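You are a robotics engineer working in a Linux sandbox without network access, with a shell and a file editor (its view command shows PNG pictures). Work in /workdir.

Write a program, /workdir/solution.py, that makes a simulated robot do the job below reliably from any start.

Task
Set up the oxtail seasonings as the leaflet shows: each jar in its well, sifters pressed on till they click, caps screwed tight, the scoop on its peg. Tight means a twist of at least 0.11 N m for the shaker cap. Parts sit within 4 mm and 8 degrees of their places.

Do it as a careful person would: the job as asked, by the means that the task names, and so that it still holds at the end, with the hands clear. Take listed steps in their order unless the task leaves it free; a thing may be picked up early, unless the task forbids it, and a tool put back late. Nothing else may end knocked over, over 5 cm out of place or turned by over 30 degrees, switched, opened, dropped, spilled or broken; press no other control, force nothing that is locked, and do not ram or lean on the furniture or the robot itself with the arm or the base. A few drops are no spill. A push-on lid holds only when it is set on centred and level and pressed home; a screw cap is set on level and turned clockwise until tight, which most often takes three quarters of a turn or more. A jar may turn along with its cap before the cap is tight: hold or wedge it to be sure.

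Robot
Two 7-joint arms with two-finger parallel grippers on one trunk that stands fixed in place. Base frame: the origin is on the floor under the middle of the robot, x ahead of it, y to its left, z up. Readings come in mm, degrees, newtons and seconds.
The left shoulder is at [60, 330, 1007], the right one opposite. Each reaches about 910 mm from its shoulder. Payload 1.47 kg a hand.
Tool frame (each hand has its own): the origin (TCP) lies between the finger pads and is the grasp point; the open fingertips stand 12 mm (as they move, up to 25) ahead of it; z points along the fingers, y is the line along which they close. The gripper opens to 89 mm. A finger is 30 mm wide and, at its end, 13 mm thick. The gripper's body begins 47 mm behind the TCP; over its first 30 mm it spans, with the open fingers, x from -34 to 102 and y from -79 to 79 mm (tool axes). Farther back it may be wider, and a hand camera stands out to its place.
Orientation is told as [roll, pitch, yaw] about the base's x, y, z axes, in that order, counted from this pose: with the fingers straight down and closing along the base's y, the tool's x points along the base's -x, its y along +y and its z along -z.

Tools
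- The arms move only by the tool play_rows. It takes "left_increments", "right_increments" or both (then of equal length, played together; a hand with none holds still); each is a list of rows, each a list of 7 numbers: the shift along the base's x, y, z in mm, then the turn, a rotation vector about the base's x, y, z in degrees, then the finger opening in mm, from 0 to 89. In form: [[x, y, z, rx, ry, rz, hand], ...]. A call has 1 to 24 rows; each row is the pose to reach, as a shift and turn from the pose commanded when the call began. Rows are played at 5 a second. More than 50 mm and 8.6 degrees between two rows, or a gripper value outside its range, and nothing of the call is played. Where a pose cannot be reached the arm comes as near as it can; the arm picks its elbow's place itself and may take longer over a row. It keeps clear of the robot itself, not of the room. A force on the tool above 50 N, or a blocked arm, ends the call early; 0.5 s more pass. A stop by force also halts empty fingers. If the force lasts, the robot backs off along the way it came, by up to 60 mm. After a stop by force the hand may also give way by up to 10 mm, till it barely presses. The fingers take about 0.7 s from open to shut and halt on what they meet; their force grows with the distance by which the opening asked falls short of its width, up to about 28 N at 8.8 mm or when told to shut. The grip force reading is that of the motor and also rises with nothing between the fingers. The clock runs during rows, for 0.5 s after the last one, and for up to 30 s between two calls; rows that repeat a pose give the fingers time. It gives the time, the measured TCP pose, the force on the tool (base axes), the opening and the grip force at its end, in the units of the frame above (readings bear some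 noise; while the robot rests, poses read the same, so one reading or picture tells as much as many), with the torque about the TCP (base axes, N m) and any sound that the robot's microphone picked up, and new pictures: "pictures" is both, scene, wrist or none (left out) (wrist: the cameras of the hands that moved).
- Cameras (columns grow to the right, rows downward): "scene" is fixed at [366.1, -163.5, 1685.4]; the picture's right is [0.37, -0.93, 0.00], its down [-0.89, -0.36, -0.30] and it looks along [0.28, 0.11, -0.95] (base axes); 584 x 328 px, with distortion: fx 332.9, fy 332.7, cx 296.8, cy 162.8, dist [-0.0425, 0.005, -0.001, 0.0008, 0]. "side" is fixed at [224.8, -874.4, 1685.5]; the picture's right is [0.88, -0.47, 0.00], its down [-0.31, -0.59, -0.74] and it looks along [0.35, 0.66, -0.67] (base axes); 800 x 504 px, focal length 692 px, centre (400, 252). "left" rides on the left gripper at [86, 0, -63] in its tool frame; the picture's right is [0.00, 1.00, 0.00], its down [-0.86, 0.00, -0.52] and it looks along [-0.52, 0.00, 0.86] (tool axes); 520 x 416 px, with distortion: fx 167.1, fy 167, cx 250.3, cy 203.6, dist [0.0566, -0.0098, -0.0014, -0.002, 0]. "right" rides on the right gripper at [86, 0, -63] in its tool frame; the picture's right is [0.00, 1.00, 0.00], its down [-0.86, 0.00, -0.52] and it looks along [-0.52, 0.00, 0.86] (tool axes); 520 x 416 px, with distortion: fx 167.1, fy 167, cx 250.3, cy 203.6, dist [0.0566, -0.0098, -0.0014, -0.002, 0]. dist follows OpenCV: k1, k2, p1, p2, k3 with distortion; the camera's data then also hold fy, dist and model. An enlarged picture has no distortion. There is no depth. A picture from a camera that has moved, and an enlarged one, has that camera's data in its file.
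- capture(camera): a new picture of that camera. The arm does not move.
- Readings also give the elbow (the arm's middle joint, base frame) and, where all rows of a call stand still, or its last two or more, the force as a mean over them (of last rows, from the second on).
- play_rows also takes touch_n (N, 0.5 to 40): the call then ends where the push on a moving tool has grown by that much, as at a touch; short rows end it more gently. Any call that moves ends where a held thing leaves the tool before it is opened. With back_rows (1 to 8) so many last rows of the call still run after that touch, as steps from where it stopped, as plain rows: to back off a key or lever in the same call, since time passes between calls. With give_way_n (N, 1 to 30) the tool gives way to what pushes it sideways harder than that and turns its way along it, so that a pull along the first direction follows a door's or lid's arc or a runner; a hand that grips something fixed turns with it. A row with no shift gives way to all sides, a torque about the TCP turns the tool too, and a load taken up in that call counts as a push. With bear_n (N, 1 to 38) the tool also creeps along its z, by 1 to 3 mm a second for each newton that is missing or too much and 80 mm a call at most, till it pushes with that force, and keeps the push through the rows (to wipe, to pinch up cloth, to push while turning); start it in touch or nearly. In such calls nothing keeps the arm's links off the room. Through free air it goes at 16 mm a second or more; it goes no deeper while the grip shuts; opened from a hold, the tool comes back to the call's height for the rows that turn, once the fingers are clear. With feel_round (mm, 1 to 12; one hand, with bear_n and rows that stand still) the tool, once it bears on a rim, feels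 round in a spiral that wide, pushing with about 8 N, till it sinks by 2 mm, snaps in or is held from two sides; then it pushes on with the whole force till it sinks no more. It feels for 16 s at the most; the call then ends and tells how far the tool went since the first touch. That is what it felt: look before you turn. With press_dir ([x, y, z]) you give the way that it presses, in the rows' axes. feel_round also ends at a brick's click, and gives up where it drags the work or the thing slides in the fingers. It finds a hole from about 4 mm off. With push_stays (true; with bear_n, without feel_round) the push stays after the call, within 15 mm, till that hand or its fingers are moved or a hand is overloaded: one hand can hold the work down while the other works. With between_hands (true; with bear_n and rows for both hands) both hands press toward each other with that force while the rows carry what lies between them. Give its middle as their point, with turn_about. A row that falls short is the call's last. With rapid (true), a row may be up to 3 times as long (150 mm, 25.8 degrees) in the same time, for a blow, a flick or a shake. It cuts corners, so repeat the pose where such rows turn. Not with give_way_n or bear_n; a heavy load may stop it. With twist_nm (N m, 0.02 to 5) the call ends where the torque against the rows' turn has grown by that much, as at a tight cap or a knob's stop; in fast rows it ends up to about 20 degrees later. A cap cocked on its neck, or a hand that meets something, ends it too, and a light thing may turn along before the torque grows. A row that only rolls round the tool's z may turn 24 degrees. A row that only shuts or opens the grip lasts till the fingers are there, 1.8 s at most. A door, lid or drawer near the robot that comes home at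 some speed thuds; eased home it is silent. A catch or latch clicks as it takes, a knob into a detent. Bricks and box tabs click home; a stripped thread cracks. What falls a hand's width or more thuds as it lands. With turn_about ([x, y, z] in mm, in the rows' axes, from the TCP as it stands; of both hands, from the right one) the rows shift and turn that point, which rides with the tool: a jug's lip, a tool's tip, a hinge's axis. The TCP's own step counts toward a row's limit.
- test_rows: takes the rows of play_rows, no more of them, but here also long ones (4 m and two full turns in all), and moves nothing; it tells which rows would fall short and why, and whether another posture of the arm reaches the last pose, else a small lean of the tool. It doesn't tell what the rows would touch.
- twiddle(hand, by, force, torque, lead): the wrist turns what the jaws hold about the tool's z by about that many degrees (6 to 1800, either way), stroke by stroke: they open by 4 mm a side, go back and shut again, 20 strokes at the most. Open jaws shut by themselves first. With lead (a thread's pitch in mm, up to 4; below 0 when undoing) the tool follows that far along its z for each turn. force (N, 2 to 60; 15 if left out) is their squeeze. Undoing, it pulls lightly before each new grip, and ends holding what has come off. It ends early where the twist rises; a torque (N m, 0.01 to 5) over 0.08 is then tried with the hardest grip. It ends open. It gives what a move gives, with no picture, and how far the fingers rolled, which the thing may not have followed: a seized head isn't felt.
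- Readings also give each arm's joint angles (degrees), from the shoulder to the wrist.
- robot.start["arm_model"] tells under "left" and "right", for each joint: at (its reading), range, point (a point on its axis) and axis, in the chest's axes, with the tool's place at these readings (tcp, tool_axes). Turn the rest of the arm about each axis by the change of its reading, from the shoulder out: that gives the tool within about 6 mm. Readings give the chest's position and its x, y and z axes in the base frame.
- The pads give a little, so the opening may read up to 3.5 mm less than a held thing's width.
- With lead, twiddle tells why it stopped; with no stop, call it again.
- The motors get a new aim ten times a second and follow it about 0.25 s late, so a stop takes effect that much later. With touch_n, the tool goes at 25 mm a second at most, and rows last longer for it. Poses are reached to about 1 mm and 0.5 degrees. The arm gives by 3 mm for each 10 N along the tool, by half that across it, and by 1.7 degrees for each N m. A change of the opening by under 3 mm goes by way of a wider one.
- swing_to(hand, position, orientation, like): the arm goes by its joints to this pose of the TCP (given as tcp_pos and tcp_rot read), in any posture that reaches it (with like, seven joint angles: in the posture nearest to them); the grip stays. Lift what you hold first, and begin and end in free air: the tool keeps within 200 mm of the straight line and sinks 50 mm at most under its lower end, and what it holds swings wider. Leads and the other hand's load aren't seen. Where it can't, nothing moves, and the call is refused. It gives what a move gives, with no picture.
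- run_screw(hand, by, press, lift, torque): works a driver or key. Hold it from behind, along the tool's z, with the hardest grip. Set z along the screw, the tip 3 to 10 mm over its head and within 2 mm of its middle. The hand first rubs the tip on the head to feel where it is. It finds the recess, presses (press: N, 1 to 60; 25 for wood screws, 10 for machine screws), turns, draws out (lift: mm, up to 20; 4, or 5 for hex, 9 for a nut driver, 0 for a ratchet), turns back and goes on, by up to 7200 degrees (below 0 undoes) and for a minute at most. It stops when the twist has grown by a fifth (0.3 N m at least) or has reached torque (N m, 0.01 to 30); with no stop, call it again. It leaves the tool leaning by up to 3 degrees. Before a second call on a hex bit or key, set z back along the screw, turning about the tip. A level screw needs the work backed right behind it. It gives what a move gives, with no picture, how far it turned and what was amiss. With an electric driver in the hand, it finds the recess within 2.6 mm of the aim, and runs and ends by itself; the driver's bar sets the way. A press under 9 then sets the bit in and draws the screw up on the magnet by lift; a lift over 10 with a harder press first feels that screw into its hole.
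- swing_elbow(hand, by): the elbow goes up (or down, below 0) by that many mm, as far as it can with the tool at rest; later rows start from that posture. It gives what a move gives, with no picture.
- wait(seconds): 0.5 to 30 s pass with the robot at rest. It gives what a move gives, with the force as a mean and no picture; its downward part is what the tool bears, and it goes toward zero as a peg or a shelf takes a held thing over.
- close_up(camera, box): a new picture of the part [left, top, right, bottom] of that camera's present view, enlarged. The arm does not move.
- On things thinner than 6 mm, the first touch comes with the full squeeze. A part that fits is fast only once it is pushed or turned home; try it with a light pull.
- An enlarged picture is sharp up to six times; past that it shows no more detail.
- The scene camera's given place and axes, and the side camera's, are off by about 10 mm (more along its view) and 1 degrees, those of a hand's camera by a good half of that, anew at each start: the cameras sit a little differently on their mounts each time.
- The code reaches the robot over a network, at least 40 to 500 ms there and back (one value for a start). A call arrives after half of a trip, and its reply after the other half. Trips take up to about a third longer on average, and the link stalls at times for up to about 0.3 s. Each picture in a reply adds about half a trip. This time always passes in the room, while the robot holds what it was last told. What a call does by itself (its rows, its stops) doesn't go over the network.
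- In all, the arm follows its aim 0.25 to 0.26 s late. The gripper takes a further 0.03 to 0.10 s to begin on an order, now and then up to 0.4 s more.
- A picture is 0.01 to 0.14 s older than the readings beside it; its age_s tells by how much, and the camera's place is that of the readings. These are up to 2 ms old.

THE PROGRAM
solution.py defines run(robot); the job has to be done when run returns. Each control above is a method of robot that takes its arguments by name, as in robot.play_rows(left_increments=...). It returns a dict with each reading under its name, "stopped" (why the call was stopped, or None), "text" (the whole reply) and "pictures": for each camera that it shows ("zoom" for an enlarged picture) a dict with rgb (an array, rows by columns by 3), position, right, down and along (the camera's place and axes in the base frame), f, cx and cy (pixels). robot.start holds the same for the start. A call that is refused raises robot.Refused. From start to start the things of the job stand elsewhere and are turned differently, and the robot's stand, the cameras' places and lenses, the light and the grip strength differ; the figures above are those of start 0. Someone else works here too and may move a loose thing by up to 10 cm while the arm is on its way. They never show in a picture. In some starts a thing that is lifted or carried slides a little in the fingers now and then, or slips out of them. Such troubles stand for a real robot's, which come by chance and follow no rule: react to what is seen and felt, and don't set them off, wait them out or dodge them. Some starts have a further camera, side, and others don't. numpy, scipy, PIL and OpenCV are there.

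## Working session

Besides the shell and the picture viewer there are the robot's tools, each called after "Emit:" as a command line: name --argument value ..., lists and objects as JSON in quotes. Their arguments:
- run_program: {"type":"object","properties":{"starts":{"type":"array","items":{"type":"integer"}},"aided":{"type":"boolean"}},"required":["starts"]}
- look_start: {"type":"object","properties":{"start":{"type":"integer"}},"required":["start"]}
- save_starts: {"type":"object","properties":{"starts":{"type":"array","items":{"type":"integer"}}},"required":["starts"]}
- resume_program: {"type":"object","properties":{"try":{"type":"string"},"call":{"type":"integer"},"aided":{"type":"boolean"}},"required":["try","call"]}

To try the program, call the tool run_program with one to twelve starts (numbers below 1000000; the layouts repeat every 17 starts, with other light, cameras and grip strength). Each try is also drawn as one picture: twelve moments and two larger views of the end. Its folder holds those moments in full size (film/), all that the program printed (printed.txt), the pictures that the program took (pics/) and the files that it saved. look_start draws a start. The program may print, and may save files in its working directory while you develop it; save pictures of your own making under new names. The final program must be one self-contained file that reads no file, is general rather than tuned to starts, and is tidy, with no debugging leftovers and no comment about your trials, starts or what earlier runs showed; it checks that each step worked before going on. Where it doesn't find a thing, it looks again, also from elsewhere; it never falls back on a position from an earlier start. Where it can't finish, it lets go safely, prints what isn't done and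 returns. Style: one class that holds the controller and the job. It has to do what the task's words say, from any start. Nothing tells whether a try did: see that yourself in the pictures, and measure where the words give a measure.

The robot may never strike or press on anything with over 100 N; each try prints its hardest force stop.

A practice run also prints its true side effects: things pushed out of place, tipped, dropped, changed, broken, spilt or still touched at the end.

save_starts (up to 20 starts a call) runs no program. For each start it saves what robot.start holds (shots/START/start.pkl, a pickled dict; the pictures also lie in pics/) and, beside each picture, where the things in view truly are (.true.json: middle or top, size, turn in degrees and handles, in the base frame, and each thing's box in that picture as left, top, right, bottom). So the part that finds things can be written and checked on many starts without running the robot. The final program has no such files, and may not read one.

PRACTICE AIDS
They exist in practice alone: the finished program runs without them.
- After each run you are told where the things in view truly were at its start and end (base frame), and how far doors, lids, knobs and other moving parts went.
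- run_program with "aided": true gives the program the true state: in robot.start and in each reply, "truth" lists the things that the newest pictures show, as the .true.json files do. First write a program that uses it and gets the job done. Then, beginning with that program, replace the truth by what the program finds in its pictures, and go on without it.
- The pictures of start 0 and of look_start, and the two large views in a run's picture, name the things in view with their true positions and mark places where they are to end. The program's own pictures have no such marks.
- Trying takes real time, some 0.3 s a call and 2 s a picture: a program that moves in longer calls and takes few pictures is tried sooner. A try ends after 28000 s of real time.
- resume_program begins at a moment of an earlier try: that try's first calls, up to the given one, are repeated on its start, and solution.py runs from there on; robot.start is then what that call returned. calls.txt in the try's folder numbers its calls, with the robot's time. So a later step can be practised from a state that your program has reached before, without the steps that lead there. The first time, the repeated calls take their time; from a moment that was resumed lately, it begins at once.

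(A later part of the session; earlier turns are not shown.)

```bash
cd /workdir && wc -l src/*.py && cat src/z_job.py
```

```text
   59 src/a_geom.py
   92 src/b_models.py
  217 src/c_edges.py
  136 src/d_detect.py
   80 src/e_plan.py
  125 src/f_room.py
  725 src/z_job.py
 1434 total


# ---------------------------------------------------------------- the job

KINDS = {'rack': 'rack', 'curry': 'jar', 'allspice': 'jar', 'first sifter': 'sifter', 'second sifter': 'sifter',
         'red': 'cap', 'green': 'cap', 'scoop': 'scoop'}
SEARCH_ORDER = ('red', 'green', 'curry', 'first sifter', 'second sifter', 'scoop', 'allspice')
CAP_OF = {'curry': 'red', 'allspice': 'green'}
SIFTER_SEAT, CAP_LOOSE, CAP_TIGHT = 94.8, 87.7, 83.8
# How far above its place a thing first meets what it goes into or onto.
ENTRY = {'jar': 28.5, 'sifter': 6.5, 'cap': 16.5, 'scoop': 17.0}
SCOOP_PLACE = upright((PEG[0], PEG[1] + HOLE_X, PLATE_TOP), -90)
LEAFLET_LEAN = 25.0
NOMINAL_TABLE = 740.0
TALLEST = JAR_HEIGHT + 20
GAPE = 16.0
HOOK_TILT = 15.0
ENOUGH_EDGES = 0.5
DOWN = [0, 0, -1]


class Job:
    def __init__(self, robot):
        self.robot = robot
        self.now = robot.start
        self.shoulder = {hand: np.array(robot.start['arm_model'][hand]['point'][0]) + robot.start['chest position']
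                         for hand in SIDES}
        self.opening = {hand: OPEN for hand in SIDES}
        self.bias = {camera: np.eye(4) for camera in robot.start['pictures']}
        self.aim = {hand: self.tool(hand) for hand in SIDES}
        self.lenses = robot.start['pictures']
        self.mount = {hand: inverse(self.tool(hand)) @ camera_pose(self.lenses[hand]) for hand in SIDES}
        self.correction = {camera: np.eye(4) for camera in self.lenses}
        self.table = NOMINAL_TABLE
        self.things = {}
        self.placed = set()
        self.tight = set()
        self.leaflet = None
        self.gaps = np.full((len(MAP_X), len(MAP_Y)), 100.0)
        self.held = None
        self.in_hand = np.eye(4)
        self.sounds = ''

    # ------------------------------------------------------------ moving

    def tool(self, hand):
        pose = frame(self.now[hand + '_tcp_pos'])
        pose[:3, :3] = Rotation.from_euler('xyz', self.now[hand + '_tcp_rot'], degrees=True).as_matrix()
        return self.bias[hand] @ pose @ FINGERS_DOWN

    def rows(self, hand, poses):
        aim, turn, rows = self.aim[hand], np.zeros(3), []
        for pose in poses:
            short = turn_between(aim, pose)
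            turn = min((short, short - 360 * unit(short)), key=lambda way: np.linalg.norm(way - turn))
            rows.append([float(v) for v in (*(pose[:3, 3] - aim[:3, 3]), *turn, self.opening[hand])])
        return {hand + '_increments': rows}

    def play(self, hand, poses, trust=1.0, **options):
        """Plays poses as rows; False if stopped. Trust is how far the measured pose replaces the one aimed at."""
        self.now = self.robot.play_rows(**self.rows(hand, poses), **options)
        self.sounds += str(self.now.get('heard', ''))
        self.aim[hand] = blend(poses[-1], self.tool(hand), 1.0 if self.now['stopped'] else trust)
        return not self.now['stopped']

    def follow(self, hand, poses, trust=1.0, **options):
        for first in range(0, len(poses), 20):
            part = poses[first:first + 20]
            last = first + 20 >= len(poses)
            if not self.play(hand, part + part[-1:] * (2 * last), trust * last, **options):
                return False
        return True

    def slide(self, hand, goal, stride=15.0, trust=0.8, **options):
        return self.follow(hand, steps(self.aim[hand], goal, stride), trust, **options)

    def set_fingers(self, hand, opening):
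        self.opening[hand] = float(opening)
        self.play(hand, [self.aim[hand]] * 3, 0.0)

    def clicked(self):
        return 'snap' in self.sounds

    def closed_on(self, hand, width):
        return -4.5 < self.now[hand + '_width'] - width < 3.5

    def held_width(self):
        return width_at(KINDS[self.held], inverse(self.in_hand))

    def obstacles(self, *without):
        found = [(pose, LUMPS[KINDS[name]]) for name, pose in self.things.items() if name not in without]
        if self.leaflet is not None:
            found.append((self.leaflet @ frame(rotvec=(0, LEAFLET_LEAN, 0)), LUMPS['leaflet']))
        return found

    def spin_to(self, hand, goal):
        """The spin that brings the hand to the goal's heading without passing the last joint's stop."""
        start, shoulder = self.aim[hand], self.shoulder[hand]
        rough = (SIDES[hand] * (twist(shoulder, goal) - self.now[hand + '_joint angles'][6] - 180)
                 + wrap(heading(goal[:3, 3] - shoulder) - heading(start[:3, 3] - shoulder)))
        return rough + wrap(tool_angles(goal)[0] - tool_angles(start)[0] - rough)

    def route(self, hand, goal):
        """The lowest way to the goal that keeps clear; an empty hand crosses above all that may have been moved."""
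        start, spin = self.aim[hand], self.spin_to(hand, goal)
        lowest = max(start[2, 3], goal[2, 3])
        if self.held:
            load = carry(self.in_hand, lump_skin(LUMPS[KINDS[self.held]]))
            points = np.concatenate([hand_skin(self.held_width()), load])
        else:
            points, lowest = hand_skin(self.opening[hand]), max(lowest, self.table + TALLEST + 30)
        obstacles = self.obstacles(self.held)
        ends = [(pose[:3, 3], clearance(carry(pose, points), obstacles)) for pose in (start, goal)]
        best = (-np.inf, None)
        for rise, back in sorted(itertools.product((0, 25, 50, 80, 120, 170), (0, 60, 130)), key=sum):
            path = arch(self.shoulder[hand], start, goal, spin, lowest + rise, back, 25.0 if self.held else 35.0)
            spare = np.inf
            for pose in (pose for a, b in zip([start] + path, path) for pose in steps(a, b, 12.0)):
                wanted = min(20.0, *(room - 3 + 0.25 * np.linalg.norm(pose[:3, 3] - end) for end, room in ends))
                spare = min(spare, clearance(carry(pose, points), obstacles) - wanted)
                if spare < best[0]:
                    break
            if spare >= 0:
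                return path
            best = max(best, (spare, path), key=lambda item: item[0])
        return best[1]

    def arrived(self, hand, goal):
        return (np.linalg.norm(self.tool(hand)[:3, 3] - goal[:3, 3]) < 12
                and np.linalg.norm(turn_between(self.tool(hand), goal)) < 5)

    def open_route(self, hand, goal):
        """The way to the goal, or None if the arm cannot follow it from its present posture."""
        path = self.route(hand, goal)
        stride = max(3, len(path) // 24 + 1)
        test = self.robot.test_rows(**self.rows(hand, path[::-stride][::-1]))
        return None if hand + ' hand would fall short' in test else path

    def travel(self, hand, goal):
        """Goes to the goal through free air; False if the hand did not get there."""
        path = self.open_route(hand, goal)
        if path is None:
            self.park(hand)
            path = self.open_route(hand, goal)
        return path is not None and self.follow(hand, path) and self.arrived(hand, goal)

    def swivel(self, hand):
        return abs(self.now[hand + '_joint angles'][2])

    def park(self, *hands):
        """Takes hands out of the way and brings their elbows back up."""
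        for hand in hands:
            position, spin = (320, 500 * SIDES[hand], 1060), 60 * SIDES[hand]
            goal = tool_pose(position, spin)
            if not self.arrived(hand, goal):
                path = self.open_route(hand, goal) or self.route(hand, tool_pose(
                    (min(self.aim[hand][0, 3], 600), self.aim[hand][1, 3], 1060), *tool_angles(self.aim[hand])))
                self.follow(hand, path)
            if self.swivel(hand) > 40 or not self.arrived(hand, goal):
                with contextlib.suppress(self.robot.Refused):
                    self.now = self.robot.swing_to(hand=hand, position=position, orientation=(0, 0, spin),
                                                   like=(-33, -33, 0, 125, 0, 87, twist(self.shoulder[hand], goal) - 180))
                    self.aim[hand] = self.tool(hand)

    def call_up(self, hand):
        """Readies one hand for work and keeps the other out of its way."""
        self.park(*(other for other in SIDES if other != hand or self.swivel(hand) > 60))

    def back_off(self, hand, distance=60.0):
        self.slide(hand, self.aim[hand] @ shift(z=-distance), trust=1.0)

    # ------------------------------------------------------------ seeing

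    def eye(self, camera):
        told = self.tool(camera) @ self.mount[camera] if camera in SIDES else camera_pose(self.lenses[camera])
        return told @ self.correction[camera]

    def look(self, camera, centre=None, radius=0.0):
        """A new view from a camera; enlarged to a ball in the room if one is given."""
        if centre is None:
            picture = self.robot.capture(camera=camera)['pictures'][camera]
        else:
            part = picture_part(self.lenses[camera], carry(inverse(self.eye(camera)), centre), radius)
            picture = self.robot.close_up(camera=camera, box=part)['pictures']['zoom']
        told = self.bias[camera] @ camera_pose(picture)
        view = make_view(picture, told @ self.correction[camera])
        if camera in SIDES:
            view['tool'] = told @ inverse(self.mount[camera])
            view['screens'].append((view['tool'], finger_boxes(self.now[camera + '_width'])))
        return view

    def look_at(self, camera, name, pose, margin):
        """An enlarged view of a thing, in which the other things count as screens."""
        boxes = np.array(bounds(LUMPS[KINDS[name]]))
        low, high = boxes[:, 0].min(0), boxes[:, 1].max(0)
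        view = self.look(camera, carry(pose, (low + high) / 2), (high - low).max() / 2 + margin)
        view['screens'] += [(other, [box(*part) for part in bounds(LUMPS[KINDS[key]], -1.0)])
                            for key, other in self.things.items()
                            if key != name and KINDS[key] in ('rack', 'jar')
                            and (key == 'rack' or np.linalg.norm(other[:2, 3] - pose[:2, 3]) > 30)
                            and not (key == 'rack' and pose[2, 3] > self.table + 3)]
        return view

    def examine(self, camera, name, guess, reach, swing, lift=1e-3):
        """The pose of a thing that stands level near a guess, or None."""
        view = self.look_at(camera, name, guess, reach + 8)
        pose, share = fit_standing(view, KINDS[name], guess, reach, swing, lift)
        return pose if share > ENOUGH_EDGES and has_hue(view, name.split()[-1], pose) else None

    def lookout(self, hand, centre, turn, pitch, distance):
        """A hand pose above everything from which its camera sees the centre."""
        shoulder = self.shoulder[hand]
        pose = tool_pose(centre, heading(centre - shoulder) + SIDES[hand] * turn, pitch) @ shift(-10, 0, -distance)
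        pose = within_reach(shoulder, pose)
        while clearance(carry(pose, hand_skin(OPEN)), self.obstacles()) < 35 and pose[0, 3] > 400:
            pose = shift(-15, 0, 5) @ pose
        return pose

    def calibrate_hand(self, hand):
        """Finds how a hand's camera really sits from views of the rack; gives the rack's pose, or None."""
        model, views, seen = MODELS['rack'], [], []
        self.opening[hand] = OPEN
        for turn, pitch, distance in ((40, 25, 190), (95, 0, 150), (190, -32, 170), (255, -5, 210), (150, -8, 150)):
            rack = seen[-1] if seen else self.things['rack']
            self.travel(hand, self.lookout(hand, carry(self.things['rack'], 20 * Z), turn, pitch, distance))
            view = self.look(hand, carry(rack, 20 * Z), 120)
            seeds = search(view, model, [upright(rack[:3, 3], heading(rack[:3, 0]))], grid(3.0, 39, 39, 15), 2.2)
            pose, share = polish(view, model, seeds, (5, 5, 5, 1, 1, 2))
            if share > ENOUGH_EDGES:
                views.append(view)
                seen.append(pose)
        if len(views) < 3:
            return None

        def arrange(values):
            return [(dict(view, pose=view['pose'] @ frame(values[:3], values[3:6])), upright(values[6:9], values[9]))
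                    for view in views]

        def mismatch(values):
            corners = np.array(list(itertools.product((-60, 60), (-80, 80), [20])))
            return np.concatenate([(carry(moved['pose'] @ inverse(view['pose']) @ pose, corners)
                                    - carry(rack, corners)).ravel()
                                   for view, pose, (moved, rack) in zip(views, seen, arrange(values))]
                                  + [(values - start) / spread])

        start = np.r_[np.zeros(6), seen[0][:2, 3], self.table, heading(seen[0][:3, 0])]
        spread = np.array([8, 8, 8, 1, 1, 1, 30, 30, 5, 3.0])
        values, shares = refine(model, arrange, least_squares(mismatch, start, loss='soft_l1').x, spread,
                                (2.0, 1.2, 0.8, 0.8))
        self.correction[hand] = self.correction[hand] @ frame(values[:3], values[3:6])
        return upright(values[6:9], values[9]) if np.median(shares) > ENOUGH_EDGES else None

    def get_bearings(self):
        """Finds the rack and the leaflet, and corrects each camera's place by the rack."""
        self.park(*SIDES)
        overview = self.look('scene')
        self.leaflet = find_leaflet(overview, self.table)
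        for guess, _ in spot(overview, 'rack', self.table, lambda points: points[..., 0] > 850):
            view = self.look('scene', carry(guess, 20 * Z), 140)
            seen, share = fit_standing(view, 'rack', guess, 18, 7.5, 20)
            if share > ENOUGH_EDGES:
                break
        else:
            return False
        self.things['rack'] = upright((*seen[:2, 3], self.table), heading(seen[:3, 0]))
        racks = {}
        for hand in SIDES:
            racks[hand] = self.calibrate_hand(hand)
            self.park(hand)
            if racks[hand] is None:
                return False
            self.things['rack'] = racks[hand]
        rack = self.things['rack'] = blend(*racks.values(), 0.5)
        for hand in SIDES:
            self.bias[hand] = frame(rack[:3, 3] - racks[hand][:3, 3])
            self.aim[hand] = self.tool(hand)
        self.table = rack[2, 3]
        self.correction['scene'] = inverse(view['pose']) @ rack @ inverse(seen) @ view['pose']
        overview['pose'] = self.eye('scene')
        self.leaflet = find_leaflet(overview, self.table)
        return True

    def find(self, camera, names):
        """Looks over the table with a camera for the named things; notes those that it finds."""
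        overview = self.look(camera)

        def barred(points):
            eye = overview['pose'][:3, 3]
            mask = np.zeros(points.shape[:-1], bool)
            for name, pose in self.things.items():
                mask |= hidden(eye, eye + (points - eye) * 1.6, pose, bounds(LUMPS[KINDS[name]], -2.0))
< truncated lines 301-429 >
...w) for yaw in range(0, 360, 180 if kind == 'scoop' else 30)]
                strain, place = self.stance(hand, name, turns, grip, 25)
                best = min(best, (cost + strain, place), key=lambda option: option[0])
        return best[1]

    # ------------------------------------------------------------ taking and leaving

    def take(self, name, hand, grip, source):
        """Picks a thing up. If that fails, the thing's pose is either corrected or forgotten."""
        kind = KINDS[name]
        width = width_at(kind, grip)
        self.call_up(hand)
        self.opening[hand] = width + GAPE
        above = within_reach(self.shoulder[hand], shift(z=70 if kind != 'jar' else 45) @ source @ grip @ shift(z=-45))
        seen = self.examine(hand, name, source, 14, 8) if self.travel(hand, above) else None
        if seen is not None and self.stance(hand, name, [seen], grip, 25)[0] == np.inf:
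            self.things[name] = seen
            return False
        if seen is not None:
            near = self.slide(hand, seen @ grip @ shift(z=-62 if kind == 'jar' else -48), touch_n=4)
            seen = self.examine(hand, name, seen, 5, 3) if near else None
        del self.things[name]
        if seen is None:
            return False
        grasp = seen @ grip
        if (self.slide(hand, grasp @ shift(z=-20), touch_n=4) and self.slide(hand, shift(z=4) @ grasp, touch_n=4)
                and self.slide(hand, grasp, trust=0.4, touch_n=4)):
            self.set_fingers(hand, 0)
        if not self.closed_on(hand, width):
            self.set_fingers(hand, width + GAPE)
            self.back_off(hand)
            return False
        self.held, self.in_hand = name, inverse(self.tool(hand)) @ seen
        self.in_hand[1, 3] = inverse(grip)[1, 3]
        self.in_hand[:3, :3] = inverse(grip)[:3, :3]
        self.slide(hand, shift(z=25) @ self.aim[hand], 9.0)
        return self.still_holds(hand)

    def still_holds(self, hand):
        if self.held and self.now[hand + '_width'] < 5:
            self.held = None
            self.slide(hand, shift(z=40) @ self.aim[hand], trust=1.0)
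        return self.held is not None

    def holding_at(self, pose):
        """The tool pose that brings the held thing to this pose."""
        return pose @ inverse(self.in_hand)

    def height_over(self, hand, place):
        return (self.tool(hand) @ self.in_hand)[2, 3] - place[2, 3]

    def overhang(self):
        """How far the fingertips stand out below the held thing's foot."""
        return max(0.0, -carry(inverse(self.in_hand), hand_skin(self.held_width()))[:, 2].min())

    def hover(self, hand, place, height):
        """Holds the thing steady at a height over a place, having seen how it lies in the fingers."""
        goal = within_reach(self.shoulder[hand], self.holding_at(shift(z=height + 22) @ place))
        there = self.travel(hand, goal)
        if not (self.still_holds(hand) and there):
            return False
        self.measure_held(hand)
        if stretch(self.shoulder[hand], self.holding_at(shift(z=height) @ place)) > STRETCH + 6:
            return False
        for rise in (12, 5, 0):
            goal = self.holding_at(shift(z=height + rise) @ place)
            if not (self.slide(hand, goal, touch_n=3) and self.still_holds(hand)):
                return False
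        return self.arrived(hand, goal)

    def sink(self, hand, place, push):
        """Lowers the held thing toward a place until it touches; gives how far short it stays."""
        self.slide(hand, self.holding_at(shift(z=-7) @ place), 4.0, touch_n=push)
        return self.height_over(hand, place)

    def feel_in(self, hand, force):
        """Feels round for the way in and pushes home, then takes the push off again."""
        self.play(hand, [self.aim[hand]] * 3, bear_n=force, feel_round=5, press_dir=DOWN)
        if self.now[hand + '_force'][2] > 2:
            self.play(hand, [shift(z=min(self.now[hand + '_force'][2] / 1.6, 15)) @ self.aim[hand]] * 3)

    def let_go(self, hand):
        self.set_fingers(hand, self.held_width() + GAPE - 4)
        self.held = None
        self.back_off(hand)

    def confirm(self, hand, name, place):
        """Notes where a thing now is; True if a picture shows it within 3 mm and 5 degrees of its place."""
        place = upright(place[:3, 3], heading(place[:3, 0]))
        pose = self.examine(hand, name, place, 6, 6)
        if pose is None and self.travel(hand, self.lookout(hand, place[:3, 3], 130, -5, 170)):
            pose = self.examine(hand, name, place, 6, 6)
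        if pose is None:
            return False
        self.things[name] = pose
        return np.linalg.norm(pose[:3, 3] - place[:3, 3]) < 3 and np.linalg.norm(turn_between(pose, place)) < 5

    def set_down(self, hand):
        """Leaves the held thing on a free spot of the table."""
        name, tried = self.held, []
        while self.still_holds(hand) and len(tried) < 4:
            place = self.free_place(name, hand, inverse(self.in_hand), tried)
            if place is None:
                return
            if (self.hover(hand, place, 6 + self.overhang()) and self.sink(hand, place, 3) < 4 + self.overhang()
                    and self.still_holds(hand)):
                self.let_go(hand)
                self.confirm(hand, name, place)
            tried.append(place)

    def put_aside(self, name):
        """Moves a thing to a free spot from which it can be taken better."""
        _, plan = self.plan(name, None, makeshift=True)
        if plan is None or self.free_place(name, *plan[:2]) is None:
            return False
        if self.take(name, *plan[:3]):
            self.set_down(plan[0])
        return True

    # ------------------------------------------------------------ the steps
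    # Each seat_ method begins with the thing held just over its place and tells whether it went home.

    def seat_jar(self, hand, place):
        if self.sink(hand, place, 6) > 4 and self.still_holds(hand):
            self.feel_in(hand, 8)
        return self.height_over(hand, place) < 8

    def seat_sifter(self, hand, place):
        self.sounds = ''
        self.sink(hand, place, 3)
        if not self.clicked() and self.still_holds(hand):
            self.feel_in(hand, 20)
        return self.clicked() or self.height_over(hand, place) < 3.5

    def seat_cap(self, hand, place):
        """Hooks the tilted cap's low edge over the sifter, which draws the jar's neck in line, then levels it."""
        low_side = unit((self.shoulder[hand] - place[:3, 3]) * (1, 1, 0))

        def at(aside, tilt, height):
            foot = place[:3, 3] + aside * low_side + (ENTRY['cap'] + height) * Z
            return self.holding_at(frame(foot, tilt * np.cross(Z, low_side)) @ frame(-place[:3, 3]) @ place)

        way = [at(6, HOOK_TILT, 1.5), at(-3.5, HOOK_TILT, 1.5), at(-3.5, 0, -5), at(0, 0, -8)]
        hooked = (self.slide(hand, at(6, HOOK_TILT, 14)) and self.slide(hand, at(6, HOOK_TILT, 7), touch_n=3)
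                  and self.follow(hand, [pose for a, b in zip([self.aim[hand]] + way, way)
                                         for pose in steps(a, b, 2.0, 2.0)], 0.0, touch_n=4))
        return hooked and self.height_over(hand, place) < ENTRY['cap'] - 4 and self.sink(hand, place, 4) < 8

    def seat_scoop(self, hand, place):
        return self.sink(hand, place, 3) < 4 + self.overhang()

    def seat(self, hand, place):
        """Brings the held thing home, lifting it and looking anew where it meets an edge."""
        kind = KINDS[self.held]
        method = dict(jar=self.seat_jar, sifter=self.seat_sifter, cap=self.seat_cap, scoop=self.seat_scoop)[kind]
        for nudge in (0, 0, 1.2, -1.2):
            aimed = shift(y=nudge) @ place
            home = self.hover(hand, aimed, ENTRY[kind] + (14 if kind == 'cap' else 4)) and method(hand, aimed)
            if not self.still_holds(hand):
                return False
            if home:
                self.let_go(hand)
                return True
            self.slide(hand, shift(z=ENTRY[kind] + 12 - min(self.height_over(hand, place), ENTRY[kind]))
                       @ self.aim[hand], 6.0)
        self.set_down(hand)
        return False

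    def put(self, name, jar=None):
        """Takes a thing to its place, trying again from wherever it ends up."""
        for _ in range(6):
            if self.held:
                return False
            if self.missing():
                self.survey()
            if name not in self.things:
                continue
            _, plan = self.plan(name, self.places(name, jar), *self.cargo(jar))
            if plan is None:
                if not self.put_aside(name):
                    return False
                continue
            hand, grip, source, place = plan
            if self.take(name, hand, grip, source) and self.seat(hand, place) and self.confirm(hand, name, place):
                self.placed.add(name)
                return True
        return False

    def press_on(self, sifter):
        """Presses a sifter that sits on its neck with the shut fingertips, unless it has clicked already."""
        if self.clicked():
            return True
        top = self.things[sifter] @ shift(z=SIFTER_HEIGHT)
        options = [(abs(pitch) / 3 + strain, hand, pose @ grip)
                   for hand, pitch in itertools.product(SIDES, PITCHES) for grip in [low_grip(0, pitch, 0, 0)]
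                   for strain, pose in [self.stance(hand, sifter, alike('sifter', top), grip, 25, *self.placed)]]
        cost, hand, touching = min(options, key=lambda option: option[0])
        self.call_up(hand)
        self.opening[hand] = 0.0
        if cost == np.inf or not self.travel(hand, shift(z=25) @ touching):
            return False
        self.slide(hand, shift(z=10) @ touching)
        self.slide(hand, shift(z=-5) @ touching, 3.0, touch_n=3)
        for force in (15, 30):
            if not self.clicked():
                self.play(hand, [self.aim[hand]] * 10, bear_n=force, press_dir=DOWN)
        self.slide(hand, shift(z=60) @ touching)
        self.slide(hand, shift(z=70) @ touching)
        return self.clicked()

    def strokes(self, cap):
        """The hand, the grip and the spins of the best clockwise stroke on a cap."""
        best, obstacles = (-np.inf, None), self.obstacles(*self.cargo(cap))
        for hand, pitch in itertools.product(SIDES, (0, -5, -10, -15, -20, -25)):
            grip, centre = grips('cap', pitch)[0][1], self.things[cap][:3, 3]
            middle = heading(centre - self.shoulder[hand]) + 180
            spins = [middle]
            while len(spins) < 21 and all(self.strain(hand, [upright(centre, spin) @ grip], 46 + GAPE, obstacles) < 14
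                                          for spin in (spins[0] + 6, spins[-1] - 6)):
                spins = [spins[0] + 6] + spins + [spins[-1] - 6]
            merit = len(spins) - abs(pitch) / 8 + 2 * (self.aim[hand][0, 3] > 400)
            if len(spins) > 4 and merit > best[0]:
                best = (merit, (hand, grip, spins))
        return best[1]

    def screw_tight(self, cap):
        """Turns a cap that sits on its neck, stroke by stroke, until it twice refuses to go on."""
        plan = self.strokes(cap)
        if plan is None:
            return False
        hand, grip, spins = plan
        centre = self.things[cap][:3, 3]

        def at(spin, sunk):
            return upright(centre - sunk * Z, spin) @ grip

        self.call_up(hand)
        self.opening[hand] = WIDTHS['cap'] + GAPE - 2
        if not (self.travel(hand, at(spins[0], 0) @ shift(z=-50)) and self.slide(hand, at(spins[0], 0) @ shift(z=-25))
                and self.slide(hand, at(spins[0], 0), touch_n=4)):
            return False
        turned, refusals = 0.0, 0
        while turned < 1100 and refusals < 2:
            self.set_fingers(hand, 0)
            if not self.closed_on(hand, WIDTHS['cap']):
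                break
            way = spins[1:] if not refusals else np.arange(spins[0] - 2, spins[0] - 41, -2)
            free = self.follow(hand, [at(spin, 1.5 + (spins[0] - spin) / 120) for spin in way], 0.0, twist_nm=0.25)
            stroke = (spins[0] - tool_angles(self.tool(hand))[0] + 20) % 360 - 20
            turned += stroke
            refusals = 0 if free else refusals + 1
            self.set_fingers(hand, WIDTHS['cap'] + GAPE - 2)
            if refusals < 2:
                self.follow(hand, [at(spin, 0) for spin in spins[::-1] if spin > spins[0] - stroke] or [at(spins[0], 0)])
        self.set_fingers(hand, WIDTHS['cap'] + GAPE - 2)
        self.back_off(hand)
        seen = self.examine(hand, cap, shift(z=CAP_TIGHT - CAP_LOOSE) @ self.things[cap], 6, 0, 3.0)
        if seen is not None:
            self.things[cap] = seen
        return refusals == 2 and turned > 200 and seen is not None

    def clear_the_way(self):
        """Moves forward those things that no hand could take once the jars stand in the rack; gives the jars' order."""
        def blocked(name, jars):
            loose = dict(self.things)
            self.things.update({jar: self.places(jar)[0] for jar in jars})
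            cost = self.plan(name, None, makeshift=True)[0]
            self.things = loose
            return cost

        for name in SEARCH_ORDER:
            if KINDS[name] != 'jar' and name in self.things and blocked(name, WELLS) > blocked(name, ()) + 12:
                self.put_aside(name)
        if self.missing():
            self.survey()
        return min(itertools.permutations(WELLS), key=lambda jars: blocked(jars[0], ()) + blocked(jars[1], jars[:1]))

    def work(self):
        """Does the steps in their order; gives what is left undone, if anything."""
        if not self.get_bearings():
            return 'everything: the rack was not found'
        if not self.survey():
            return 'everything: not found: ' + ', '.join(self.missing())
        for jar in self.clear_the_way():
            if not self.put(jar):
                return f'the {jar} jar in its well, and all later steps'
        for jar in WELLS:
            sifter = min((name for name in KINDS if KINDS[name] == 'sifter' and name not in self.placed),
                         key=lambda name: self.plan(name, self.places(name, jar), jar)[0] if name in self.things else 0)
            if not (self.put(sifter, jar) and self.press_on(sifter)):
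                return f'the sifter on the {jar} jar, and all later steps'
        for jar, cap in CAP_OF.items():
            if not (self.put(cap, jar) and self.screw_tight(cap)):
                return f'the {cap} cap tight on the {jar} jar, and all later steps'
        if not self.put('scoop'):
            return 'the scoop on its peg'
        return None

    def run(self):
        undone = self.work()
        self.park(*SIDES)
        print('Not done: ' + undone if undone else 'All steps are done.')


def run(robot):
    Job(robot).run()
```

```bash
cd /workdir && sed -n 292,435p src/z_job.py
```

```text
            if self.leaflet is not None:
                behind = carry(inverse(self.leaflet), points)
                mask |= (behind[..., 0] > 0) & (np.abs(behind[..., 1]) < 240)
            return mask

        for name in names:
            for guess, _ in spot(overview, name.split()[-1], self.table, barred):
                pose = self.examine(camera, name, guess, 24 if KINDS[name] == 'jar' else 12,
                                    45 if KINDS[name] == 'jar' else 10)
                if pose is not None:
                    self.things[name] = pose
                    break
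        return overview

    def survey(self):
        """Finds all loose things anew; True if none is missing."""
        self.park(*SIDES)
        self.things = {name: pose for name, pose in self.things.items() if name == 'rack' or name in self.placed}
        overview = self.find('scene', self.missing())
        self.gaps = clutter_gaps(overview, self.table, self.obstacles())
        for hand, side in SIDES.items():
            for aside in (0, 220):
                if self.missing():
                    centre = carry(self.things['rack'], (0, side * aside, 0))
                    self.travel(hand, self.lookout(hand, centre, 160, -22, 260))
                    self.find(hand, self.missing())
            self.park(hand)
        return not self.missing()

    def missing(self):
        return [name for name in SEARCH_ORDER if name not in self.things]

    def measure_held(self, hand):
        """Sees how the held thing lies in the fingers; False if it cannot be made out."""
        kind, model = KINDS[self.held], MODELS[KINDS[self.held]]
        view = self.look_at(hand, self.held, self.tool(hand) @ self.in_hand, 16)
        tool = view['tool']

        def placed(values):
            return tool @ frame(values[:3], values[3:]) @ self.in_hand

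        def fitted(start, spread):
            values, (share,) = refine(model, lambda v: [(view, placed(v))], start, spread, (1.5, 1.0, 0.6, 0.6))
            return share, placed(values)

        level = (view, model, [tool @ self.in_hand], (2, 2, 0.3, 0.3, 0.3, 0.3), (2.0, 1.2, 0.8, 0.6, 0.6))
        pose, share = polish(*level)
        offsets = grid(1.5, 13.5, 0, 18) @ tool[:3, :3].T
        seeds = search(view, model, [tool @ shift(z=15) @ frame(rotvec=angle * Y) @ shift(z=-15) @ self.in_hand
                                     for angle in grid(4.0, 28)[:, 0]], offsets, 1.0)
        slid_share, slid = max((fitted(np.r_[change[:3, 3], turn_between(np.eye(4), change)], (3, 0.5, 3, 1, 5, 1))
                                for change in (inverse(tool) @ seed @ inverse(self.in_hand) for seed in seeds)),
                               key=lambda fit: fit[0])
        self.debug = (share, slid_share, inverse(tool @ self.in_hand) @ pose, inverse(tool @ self.in_hand) @ slid)
        if slid_share > share + 0.1:
            pose, share = slid, slid_share
        if share > ENOUGH_EDGES:
            self.in_hand = inverse(tool) @ pose
        return share > ENOUGH_EDGES

    # ------------------------------------------------------------ choosing a grip

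    def strain(self, hand, poses, opening, obstacles):
        """How awkward these tool poses are; infinite if one is out of reach or too near something."""
        shoulder = self.shoulder[hand]
        if not all(reachable(shoulder, pose) for pose in poses):
            return np.inf
        points = np.concatenate([carry(pose, hand_skin(opening)) for pose in poses])
        room = min(clearance(points, obstacles, 20.0), carry(poses[0], BODY_SKIN)[:, 2].min() - self.table)
        if room < 2:
            return np.inf
        clutter = at_cells(self.gaps, points[points[:, 2] < self.table + 50]).min(initial=12)
        spare = STRETCH - max(stretch(shoulder, pose) for pose in poses)
        return (60 / room + max(0, 12 - spare) / 2 + (12 - clutter)
                + max(0, abs(twist(shoulder, poses[0]) - 180) - 110) / 12)

    def stance(self, hand, name, poses, grip, rise, *without):
        """The least awkward of a thing's poses for a hand that has this grip on it, with its strain."""
        obstacles = self.obstacles(name, *without)
        options = [(self.strain(hand, [tool, shift(z=rise) @ tool, tool @ shift(z=-30), tool @ shift(z=-60)],
                                width_at(KINDS[name], grip) + GAPE, obstacles), pose)
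                   for pose in poses for tool in [pose @ grip]]
        return min(options, key=lambda option: option[0])

    def plan(self, name, places, *without, makeshift=False):
        """The cost of the best way to take a thing to one of the places, and its hand, grip and two poses."""
        kind, best = KINDS[name], (np.inf, None)
        for pitch, hand in itertools.product(PITCHES, SIDES):
            for cost, grip in grips(kind, pitch, makeshift):
                cost += abs(pitch) / 3
                if cost + 6 < best[0]:
                    taking, source = self.stance(hand, name, alike(kind, self.things[name]), grip, 25)
                    if cost + taking + 3 < best[0]:
                        leaving, place = (self.stance(hand, name, places, grip, ENTRY[kind] + 20, *without)
                                          if places else (3, None))
                        best = min(best, (cost + taking + leaving, (hand, grip, source, place)), key=lambda o: o[0])
        return best

    def places(self, name, jar=None):
        """The poses in which a thing may be brought to its place."""
        kind, rack = KINDS[name], self.things['rack']
        if kind == 'scoop':
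            return [rack @ SCOOP_PLACE @ frame(rotvec=roll * X) for roll in (0, 3, -3, 6, -6)]
        if kind == 'jar':
            return alike(kind, rack @ shift(*WELLS[name], PLATE_TOP))
        return alike(kind, self.things[jar] @ shift(z=SIFTER_SEAT if kind == 'sifter' else CAP_LOOSE))

    def cargo(self, jar):
        """A jar and what sits on it."""
        if jar is None:
            return []
        return [name for name in self.placed if np.linalg.norm(self.things[name][:2, 3] - self.things[jar][:2, 3]) < 15]

    def free_place(self, name, hand, grip, shunned=()):
        """A pose for a thing on bare table, roomy and easy to reach with this grip on it; None if there is none."""
        kind, rack = KINDS[name], self.things['rack']
        obstacles = self.obstacles(name) + [(rack @ shift(*well, PLATE_TOP), LUMPS['jar']) for well in WELLS.values()]
        points, spots = lump_skin(LUMPS[kind]), []
        for x, y in itertools.product(range(540, 700, 20), range(-300, 401, 20)):
            for yaw in range(0, 180, 30) if kind == 'scoop' else [0]:
                pose = upright((x, y, self.table), yaw)
                body = carry(pose, points)
                room = min(clearance(body, obstacles, 50.0), 1.5 * at_cells(self.gaps, body).min())
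                if room > 12 and all(np.linalg.norm(pose[:3, 3] - other[:3, 3]) > 30 for other in shunned):
                    spots.append((0.08 * abs(y - rack[1, 3]) + 0.08 * abs(x - 590) - room, pose))
        best = (np.inf, None)
        for cost, pose in sorted(spots, key=lambda spot: spot[0]):
            if cost + 3 < best[0]:
                turns = [pose @ upright((0, 0, 0), yaw) for yaw in range(0, 360, 180 if kind == 'scoop' else 30)]
                strain, place = self.stance(hand, name, turns, grip, 25)
                best = min(best, (cost + strain, place), key=lambda option: option[0])
        return best[1]

    # ------------------------------------------------------------ taking and leaving

    def take(self, name, hand, grip, source):
        """Picks a thing up. If that fails, the thing's pose is either corrected or forgotten."""
        kind = KINDS[name]
        width = width_at(kind, grip)
        self.call_up(hand)
        self.opening[hand] = width + GAPE
        above = within_reach(self.shoulder[hand], shift(z=70 if kind != 'jar' else 45) @ source @ grip @ shift(z=-45))
        seen = self.examine(hand, name, source, 14, 8) if self.travel(hand, above) else None
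        if seen is not None and self.stance(hand, name, [seen], grip, 25)[0] == np.inf:
```

```bash
cd /workdir && cat src/a_geom.py src/b_models.py src/e_plan.py
```

```text
import contextlib
import functools
import itertools

import cv2
import numpy as np
from scipy.optimize import least_squares
from scipy.spatial.transform import Rotation

X, Y, Z = np.eye(3)


# ---------------------------------------------------------------- poses (4 x 4, mm, degrees)

def frame(position=(0, 0, 0), rotvec=(0, 0, 0)):
    pose = np.eye(4)
    pose[:3, :3] = Rotation.from_rotvec(rotvec, degrees=True).as_matrix()
    pose[:3, 3] = position
    return pose


def shift(x=0.0, y=0.0, z=0.0):
    return frame((x, y, z))


def upright(position, yaw=0.0):
    return frame(position, (0, 0, yaw))


def inverse(pose):
    back = np.eye(4)
    back[:3, :3] = pose[:3, :3].T
    back[:3, 3] = -pose[:3, :3].T @ pose[:3, 3]
    return back


def carry(pose, points):
    return np.asarray(points, float) @ pose[:3, :3].T + pose[:3, 3]


def turn_between(start, end):
    """Rotation vector, in the base frame, that turns the first pose into the second."""
    return Rotation.from_matrix(end[:3, :3] @ start[:3, :3].T).as_rotvec(degrees=True)


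def wrap(angle, period=360.0):
    return (angle + period / 2) % period - period / 2


def heading(vector):
    return float(np.degrees(np.arctan2(vector[1], vector[0])))


def tilt_of(pose):
    return float(np.degrees(np.arccos(np.clip(pose[2, 2], -1, 1))))


def unit(vectors):
    return vectors / np.maximum(np.linalg.norm(vectors, axis=-1, keepdims=True), 1e-9)


# ---------------------------------------------------------------- wire models
# An edge point is four vectors: its place, its direction and the normals of the two faces that meet there.

def line(start, end, face=Z, other=None, step=4.0):
    start, end = np.asarray(start, float), np.asarray(end, float)
    count = max(2, int(np.linalg.norm(end - start) / step))
    return np.array([[start + (end - start) * (k + 0.5) / count, unit(end - start), face,
                      face if other is None else other] for k in range(count)])


def ring(centre, radius, count, face=Z, wall=0.0, axes=(X, Y)):
    """A circle. It shows where its flat face does (if it has one) or its wall (1 outward, -1 inward)."""
    edges = []
    for angle in np.arange(count) * 2 * np.pi / count:
        out = np.cos(angle) * axes[0] + np.sin(angle) * axes[1]
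        edges.append([centre + radius * out, np.cos(angle) * axes[1] - np.sin(angle) * axes[0],
                      wall * out if face is None else face, wall * out])
    return np.array(edges)


def box(low, high):
    return np.array([low, high], float)


def around(edges, turns):
    return np.concatenate([edges @ upright((0, 0, 0), 360.0 * k / turns)[:3, :3].T for k in range(turns)])


# Rack frame: origin on the table under the plate's middle, x from the scoop's ledge toward the wells.
PLATE_TOP, BLOCK_TOP = 7.7, 35.9
WELLS = {'curry': (27.1, 44.0), 'allspice': (27.1, -44.0)}
PEG = (-40.3, -60.2)
JAR_HEIGHT, SIFTER_HEIGHT, CAP_HEIGHT, HANDLE_HEIGHT = 101.0, 9.0, 23.0, 12.0
# Scoop frame: origin under its middle, x from the bowl toward the hole.
HOLE_X, BOWL_X = 60.0, -50.5


def rack_model():
    front, step, back, half = -61.2, -7.1, 61.0, 82.1
    edges = [line((front, -half, PLATE_TOP), (front, half, PLATE_TOP)),
             line((step, -half, PLATE_TOP), (step, half, PLATE_TOP), -X),
             line((step, -half, BLOCK_TOP), (step, half, BLOCK_TOP)),
             line((back, -half, BLOCK_TOP), (back, half, BLOCK_TOP))]
    edges += [ring((step, y, 23.3), 8.0, 20, -X, axes=(Y, Z)) for y in (66.2, -22.3)]
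    for side in (-1, 1):
        edges += [line((front, side * half, PLATE_TOP), (step, side * half, PLATE_TOP)),
                  line((step, side * half, BLOCK_TOP), (back, side * half, BLOCK_TOP)),
                  line((-10.5, side * 104.1, 2.2), (12.3, side * 104.1, 2.2))]
        edges += [line((x, side * 84, 2.2), (x, side * 104.1, 2.2)) for x in (-10.5, 12.3)]
    for x, y in WELLS.values():
        mouth = around(line((24.2, -20, 33.5), (24.2, 20, 33.5), -X), 4)
        mouth[:, 0] += (x, y, 0)
        edges.append(mouth)
    walls = [((step, -half), (0.5, half)), ((54, -half), (back, half)), ((step, -17), (back, 17)),
             ((step, 71), (back, half)), ((step, -half), (back, -71))]
    return dict(edges=np.concatenate(edges), period=360.0,
                solids=[box(np.r_[low, 0] + 0.4, np.r_[high, BLOCK_TOP] - 0.4) for low, high in walls])


def jar_model():
    face = [line((23.3, -18.1, z), (23.3, 18.1, z), X, step=3) for z in (36.7, 61.9)]
    face += [line((23.3, y, 36.7), (23.3, y, 61.9), X, step=2) for y in (-18.1, 18.1)]
    face += [line((21.0, -16, 6.5), (21.0, 16, 6.5), X), line((20.75, -16, 77.8), (20.75, 16, 77.8), step=3)]
    return dict(edges=np.concatenate([around(np.concatenate(face), 4), ring(92.3 * Z, 14.8, 40)]),
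                solids=[box((-14, -14, 79), (14, 14, 91))], period=90.0)


def sifter_model():
    return dict(edges=np.concatenate([ring(SIFTER_HEIGHT * Z, 19.0, 48), ring(0.3 * Z, 19.0, 48, None, 1),
                                      ring(SIFTER_HEIGHT * Z, 2.1, 8)]),
                tubes=[((0, 0), 19.0, 1, 8)], period=None)


def cap_model():
    return dict(edges=np.concatenate([ring(23.2 * Z, 22.05, 48), ring(0 * Z, 22.9, 48, None, 1)]),
                tubes=[((0, 0), 22.9, 2, 20)], period=None)


def scoop_model():
    half, end = 7.6, 69.4
    edges = [ring((HOLE_X, 0, HANDLE_HEIGHT), 4.0, 12), ring((BOWL_X, 0, 18.1), 17.9, 40),
             line((end, -half, HANDLE_HEIGHT), (end, half, HANDLE_HEIGHT), step=2),
             line((end, -half, 0.2), (end, half, 0.2), X, step=2)]
    for side in (-1, 1):
        edges += [line((-28, side * half, HANDLE_HEIGHT), (end, side * half, HANDLE_HEIGHT)),
                  line((-28, side * half, 0.2), (end, side * half, 0.2), side * Y)]
    return dict(edges=np.concatenate(edges), period=360.0)


MODELS = dict(rack=rack_model(), jar=jar_model(), sifter=sifter_model(), cap=cap_model(), scoop=scoop_model())


# ---------------------------------------------------------------- the arm's reach and the hand's shape

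SIDES = {'left': 1, 'right': -1}
FINGERS_DOWN = frame(rotvec=(0, 180, 0))
WRIST_BACK, WRIST_OFFSET, STRETCH = 247.0, 76.0, 634.0
TWIST_RANGE = (8.0, 340.0)
OPEN = 89.0
BODY = [box((-22, -48, -55), (22, 48, -47)), box((-27, -52, -100), (27, 52, -55)),
        box((-37, -50, -190), (37, 50, -100)), box((-7, -84, -95), (7, 84, -47)),
        box((-54, -20, -127), (-27, 20, -78))]
CAMERA_BODY = [box((72, -14, -90), (104, 14, -54)), box((37, -6, -130), (75, 6, -88))]


def tool_pose(position, spin=0.0, pitch=0.0, roll=0.0):
    """A positive pitch points the fingers away from the camera's side; the pads stay upright unless it rolls."""
    pose = frame(position)
    pose[:3, :3] = Rotation.from_euler('ZYX', (spin, -pitch, roll), degrees=True).as_matrix()
    return pose @ FINGERS_DOWN


def tool_angles(pose):
    spin, pitch, roll = Rotation.from_matrix((pose @ FINGERS_DOWN)[:3, :3]).as_euler('ZYX', degrees=True)
    return np.array([spin, -pitch, roll])


def stretch(shoulder, pose):
    """Distance from the shoulder to the wrist that this tool pose needs."""
    x, y, z = carry(inverse(pose), shoulder)
    return np.hypot(np.hypot(x, y) - WRIST_OFFSET, z + WRIST_BACK)


def twist(shoulder, pose):
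    """Angle of the last joint, counted from its stop where the hand's camera faces the shoulder."""
    x, y, _ = carry(inverse(pose), shoulder)
    return np.sign(shoulder[1]) * heading((x, y)) % 360


def reachable(shoulder, pose, spare=0.0):
    return stretch(shoulder, pose) < STRETCH - spare and TWIST_RANGE[0] < twist(shoulder, pose) < TWIST_RANGE[1]


def within_reach(shoulder, pose):
    """The pose, drawn level toward the shoulder as far as the arm needs."""
    for _ in range(4):
        excess = stretch(shoulder, pose) - STRETCH
        if excess > 0:
            pose = frame(unit((shoulder - pose[:3, 3]) * (1, 1, 0)) * excess) @ pose
    return pose


def tip_depth(opening):
    """How far the fingertips stand ahead of the TCP."""
    return np.sqrt(55.0 ** 2 - (opening / 2 - 9) ** 2) - 30


def finger_boxes(opening):
    tip, gap = tip_depth(opening), opening / 2
    one = [box((-15, gap, tip - 38), (15, gap + 7, tip)), box((-10, gap, tip - 52), (10, gap + 13, tip - 8)),
           box((-10, gap, tip - 72), (10, gap + 29, tip - 48))]
    return one + [np.sort(part * (1, -1, 1), axis=0) for part in one]


def skin(boxes, pitch):
    """Points spread over the faces of boxes."""
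    points = []
    for low, high in boxes:
        grid = np.array(list(itertools.product(*[np.linspace(a, b, int((b - a) / pitch) + 2)
                                                 for a, b in zip(low, high)])))
        points.append(grid[(np.isclose(grid, low) | np.isclose(grid, high)).any(1)])
    return np.concatenate(points)


BODY_SKIN = skin(BODY + CAMERA_BODY, 13.0)


@functools.lru_cache(None)
def hand_skin(opening):
    return np.concatenate([skin(finger_boxes(opening), 9.0), BODY_SKIN])
```

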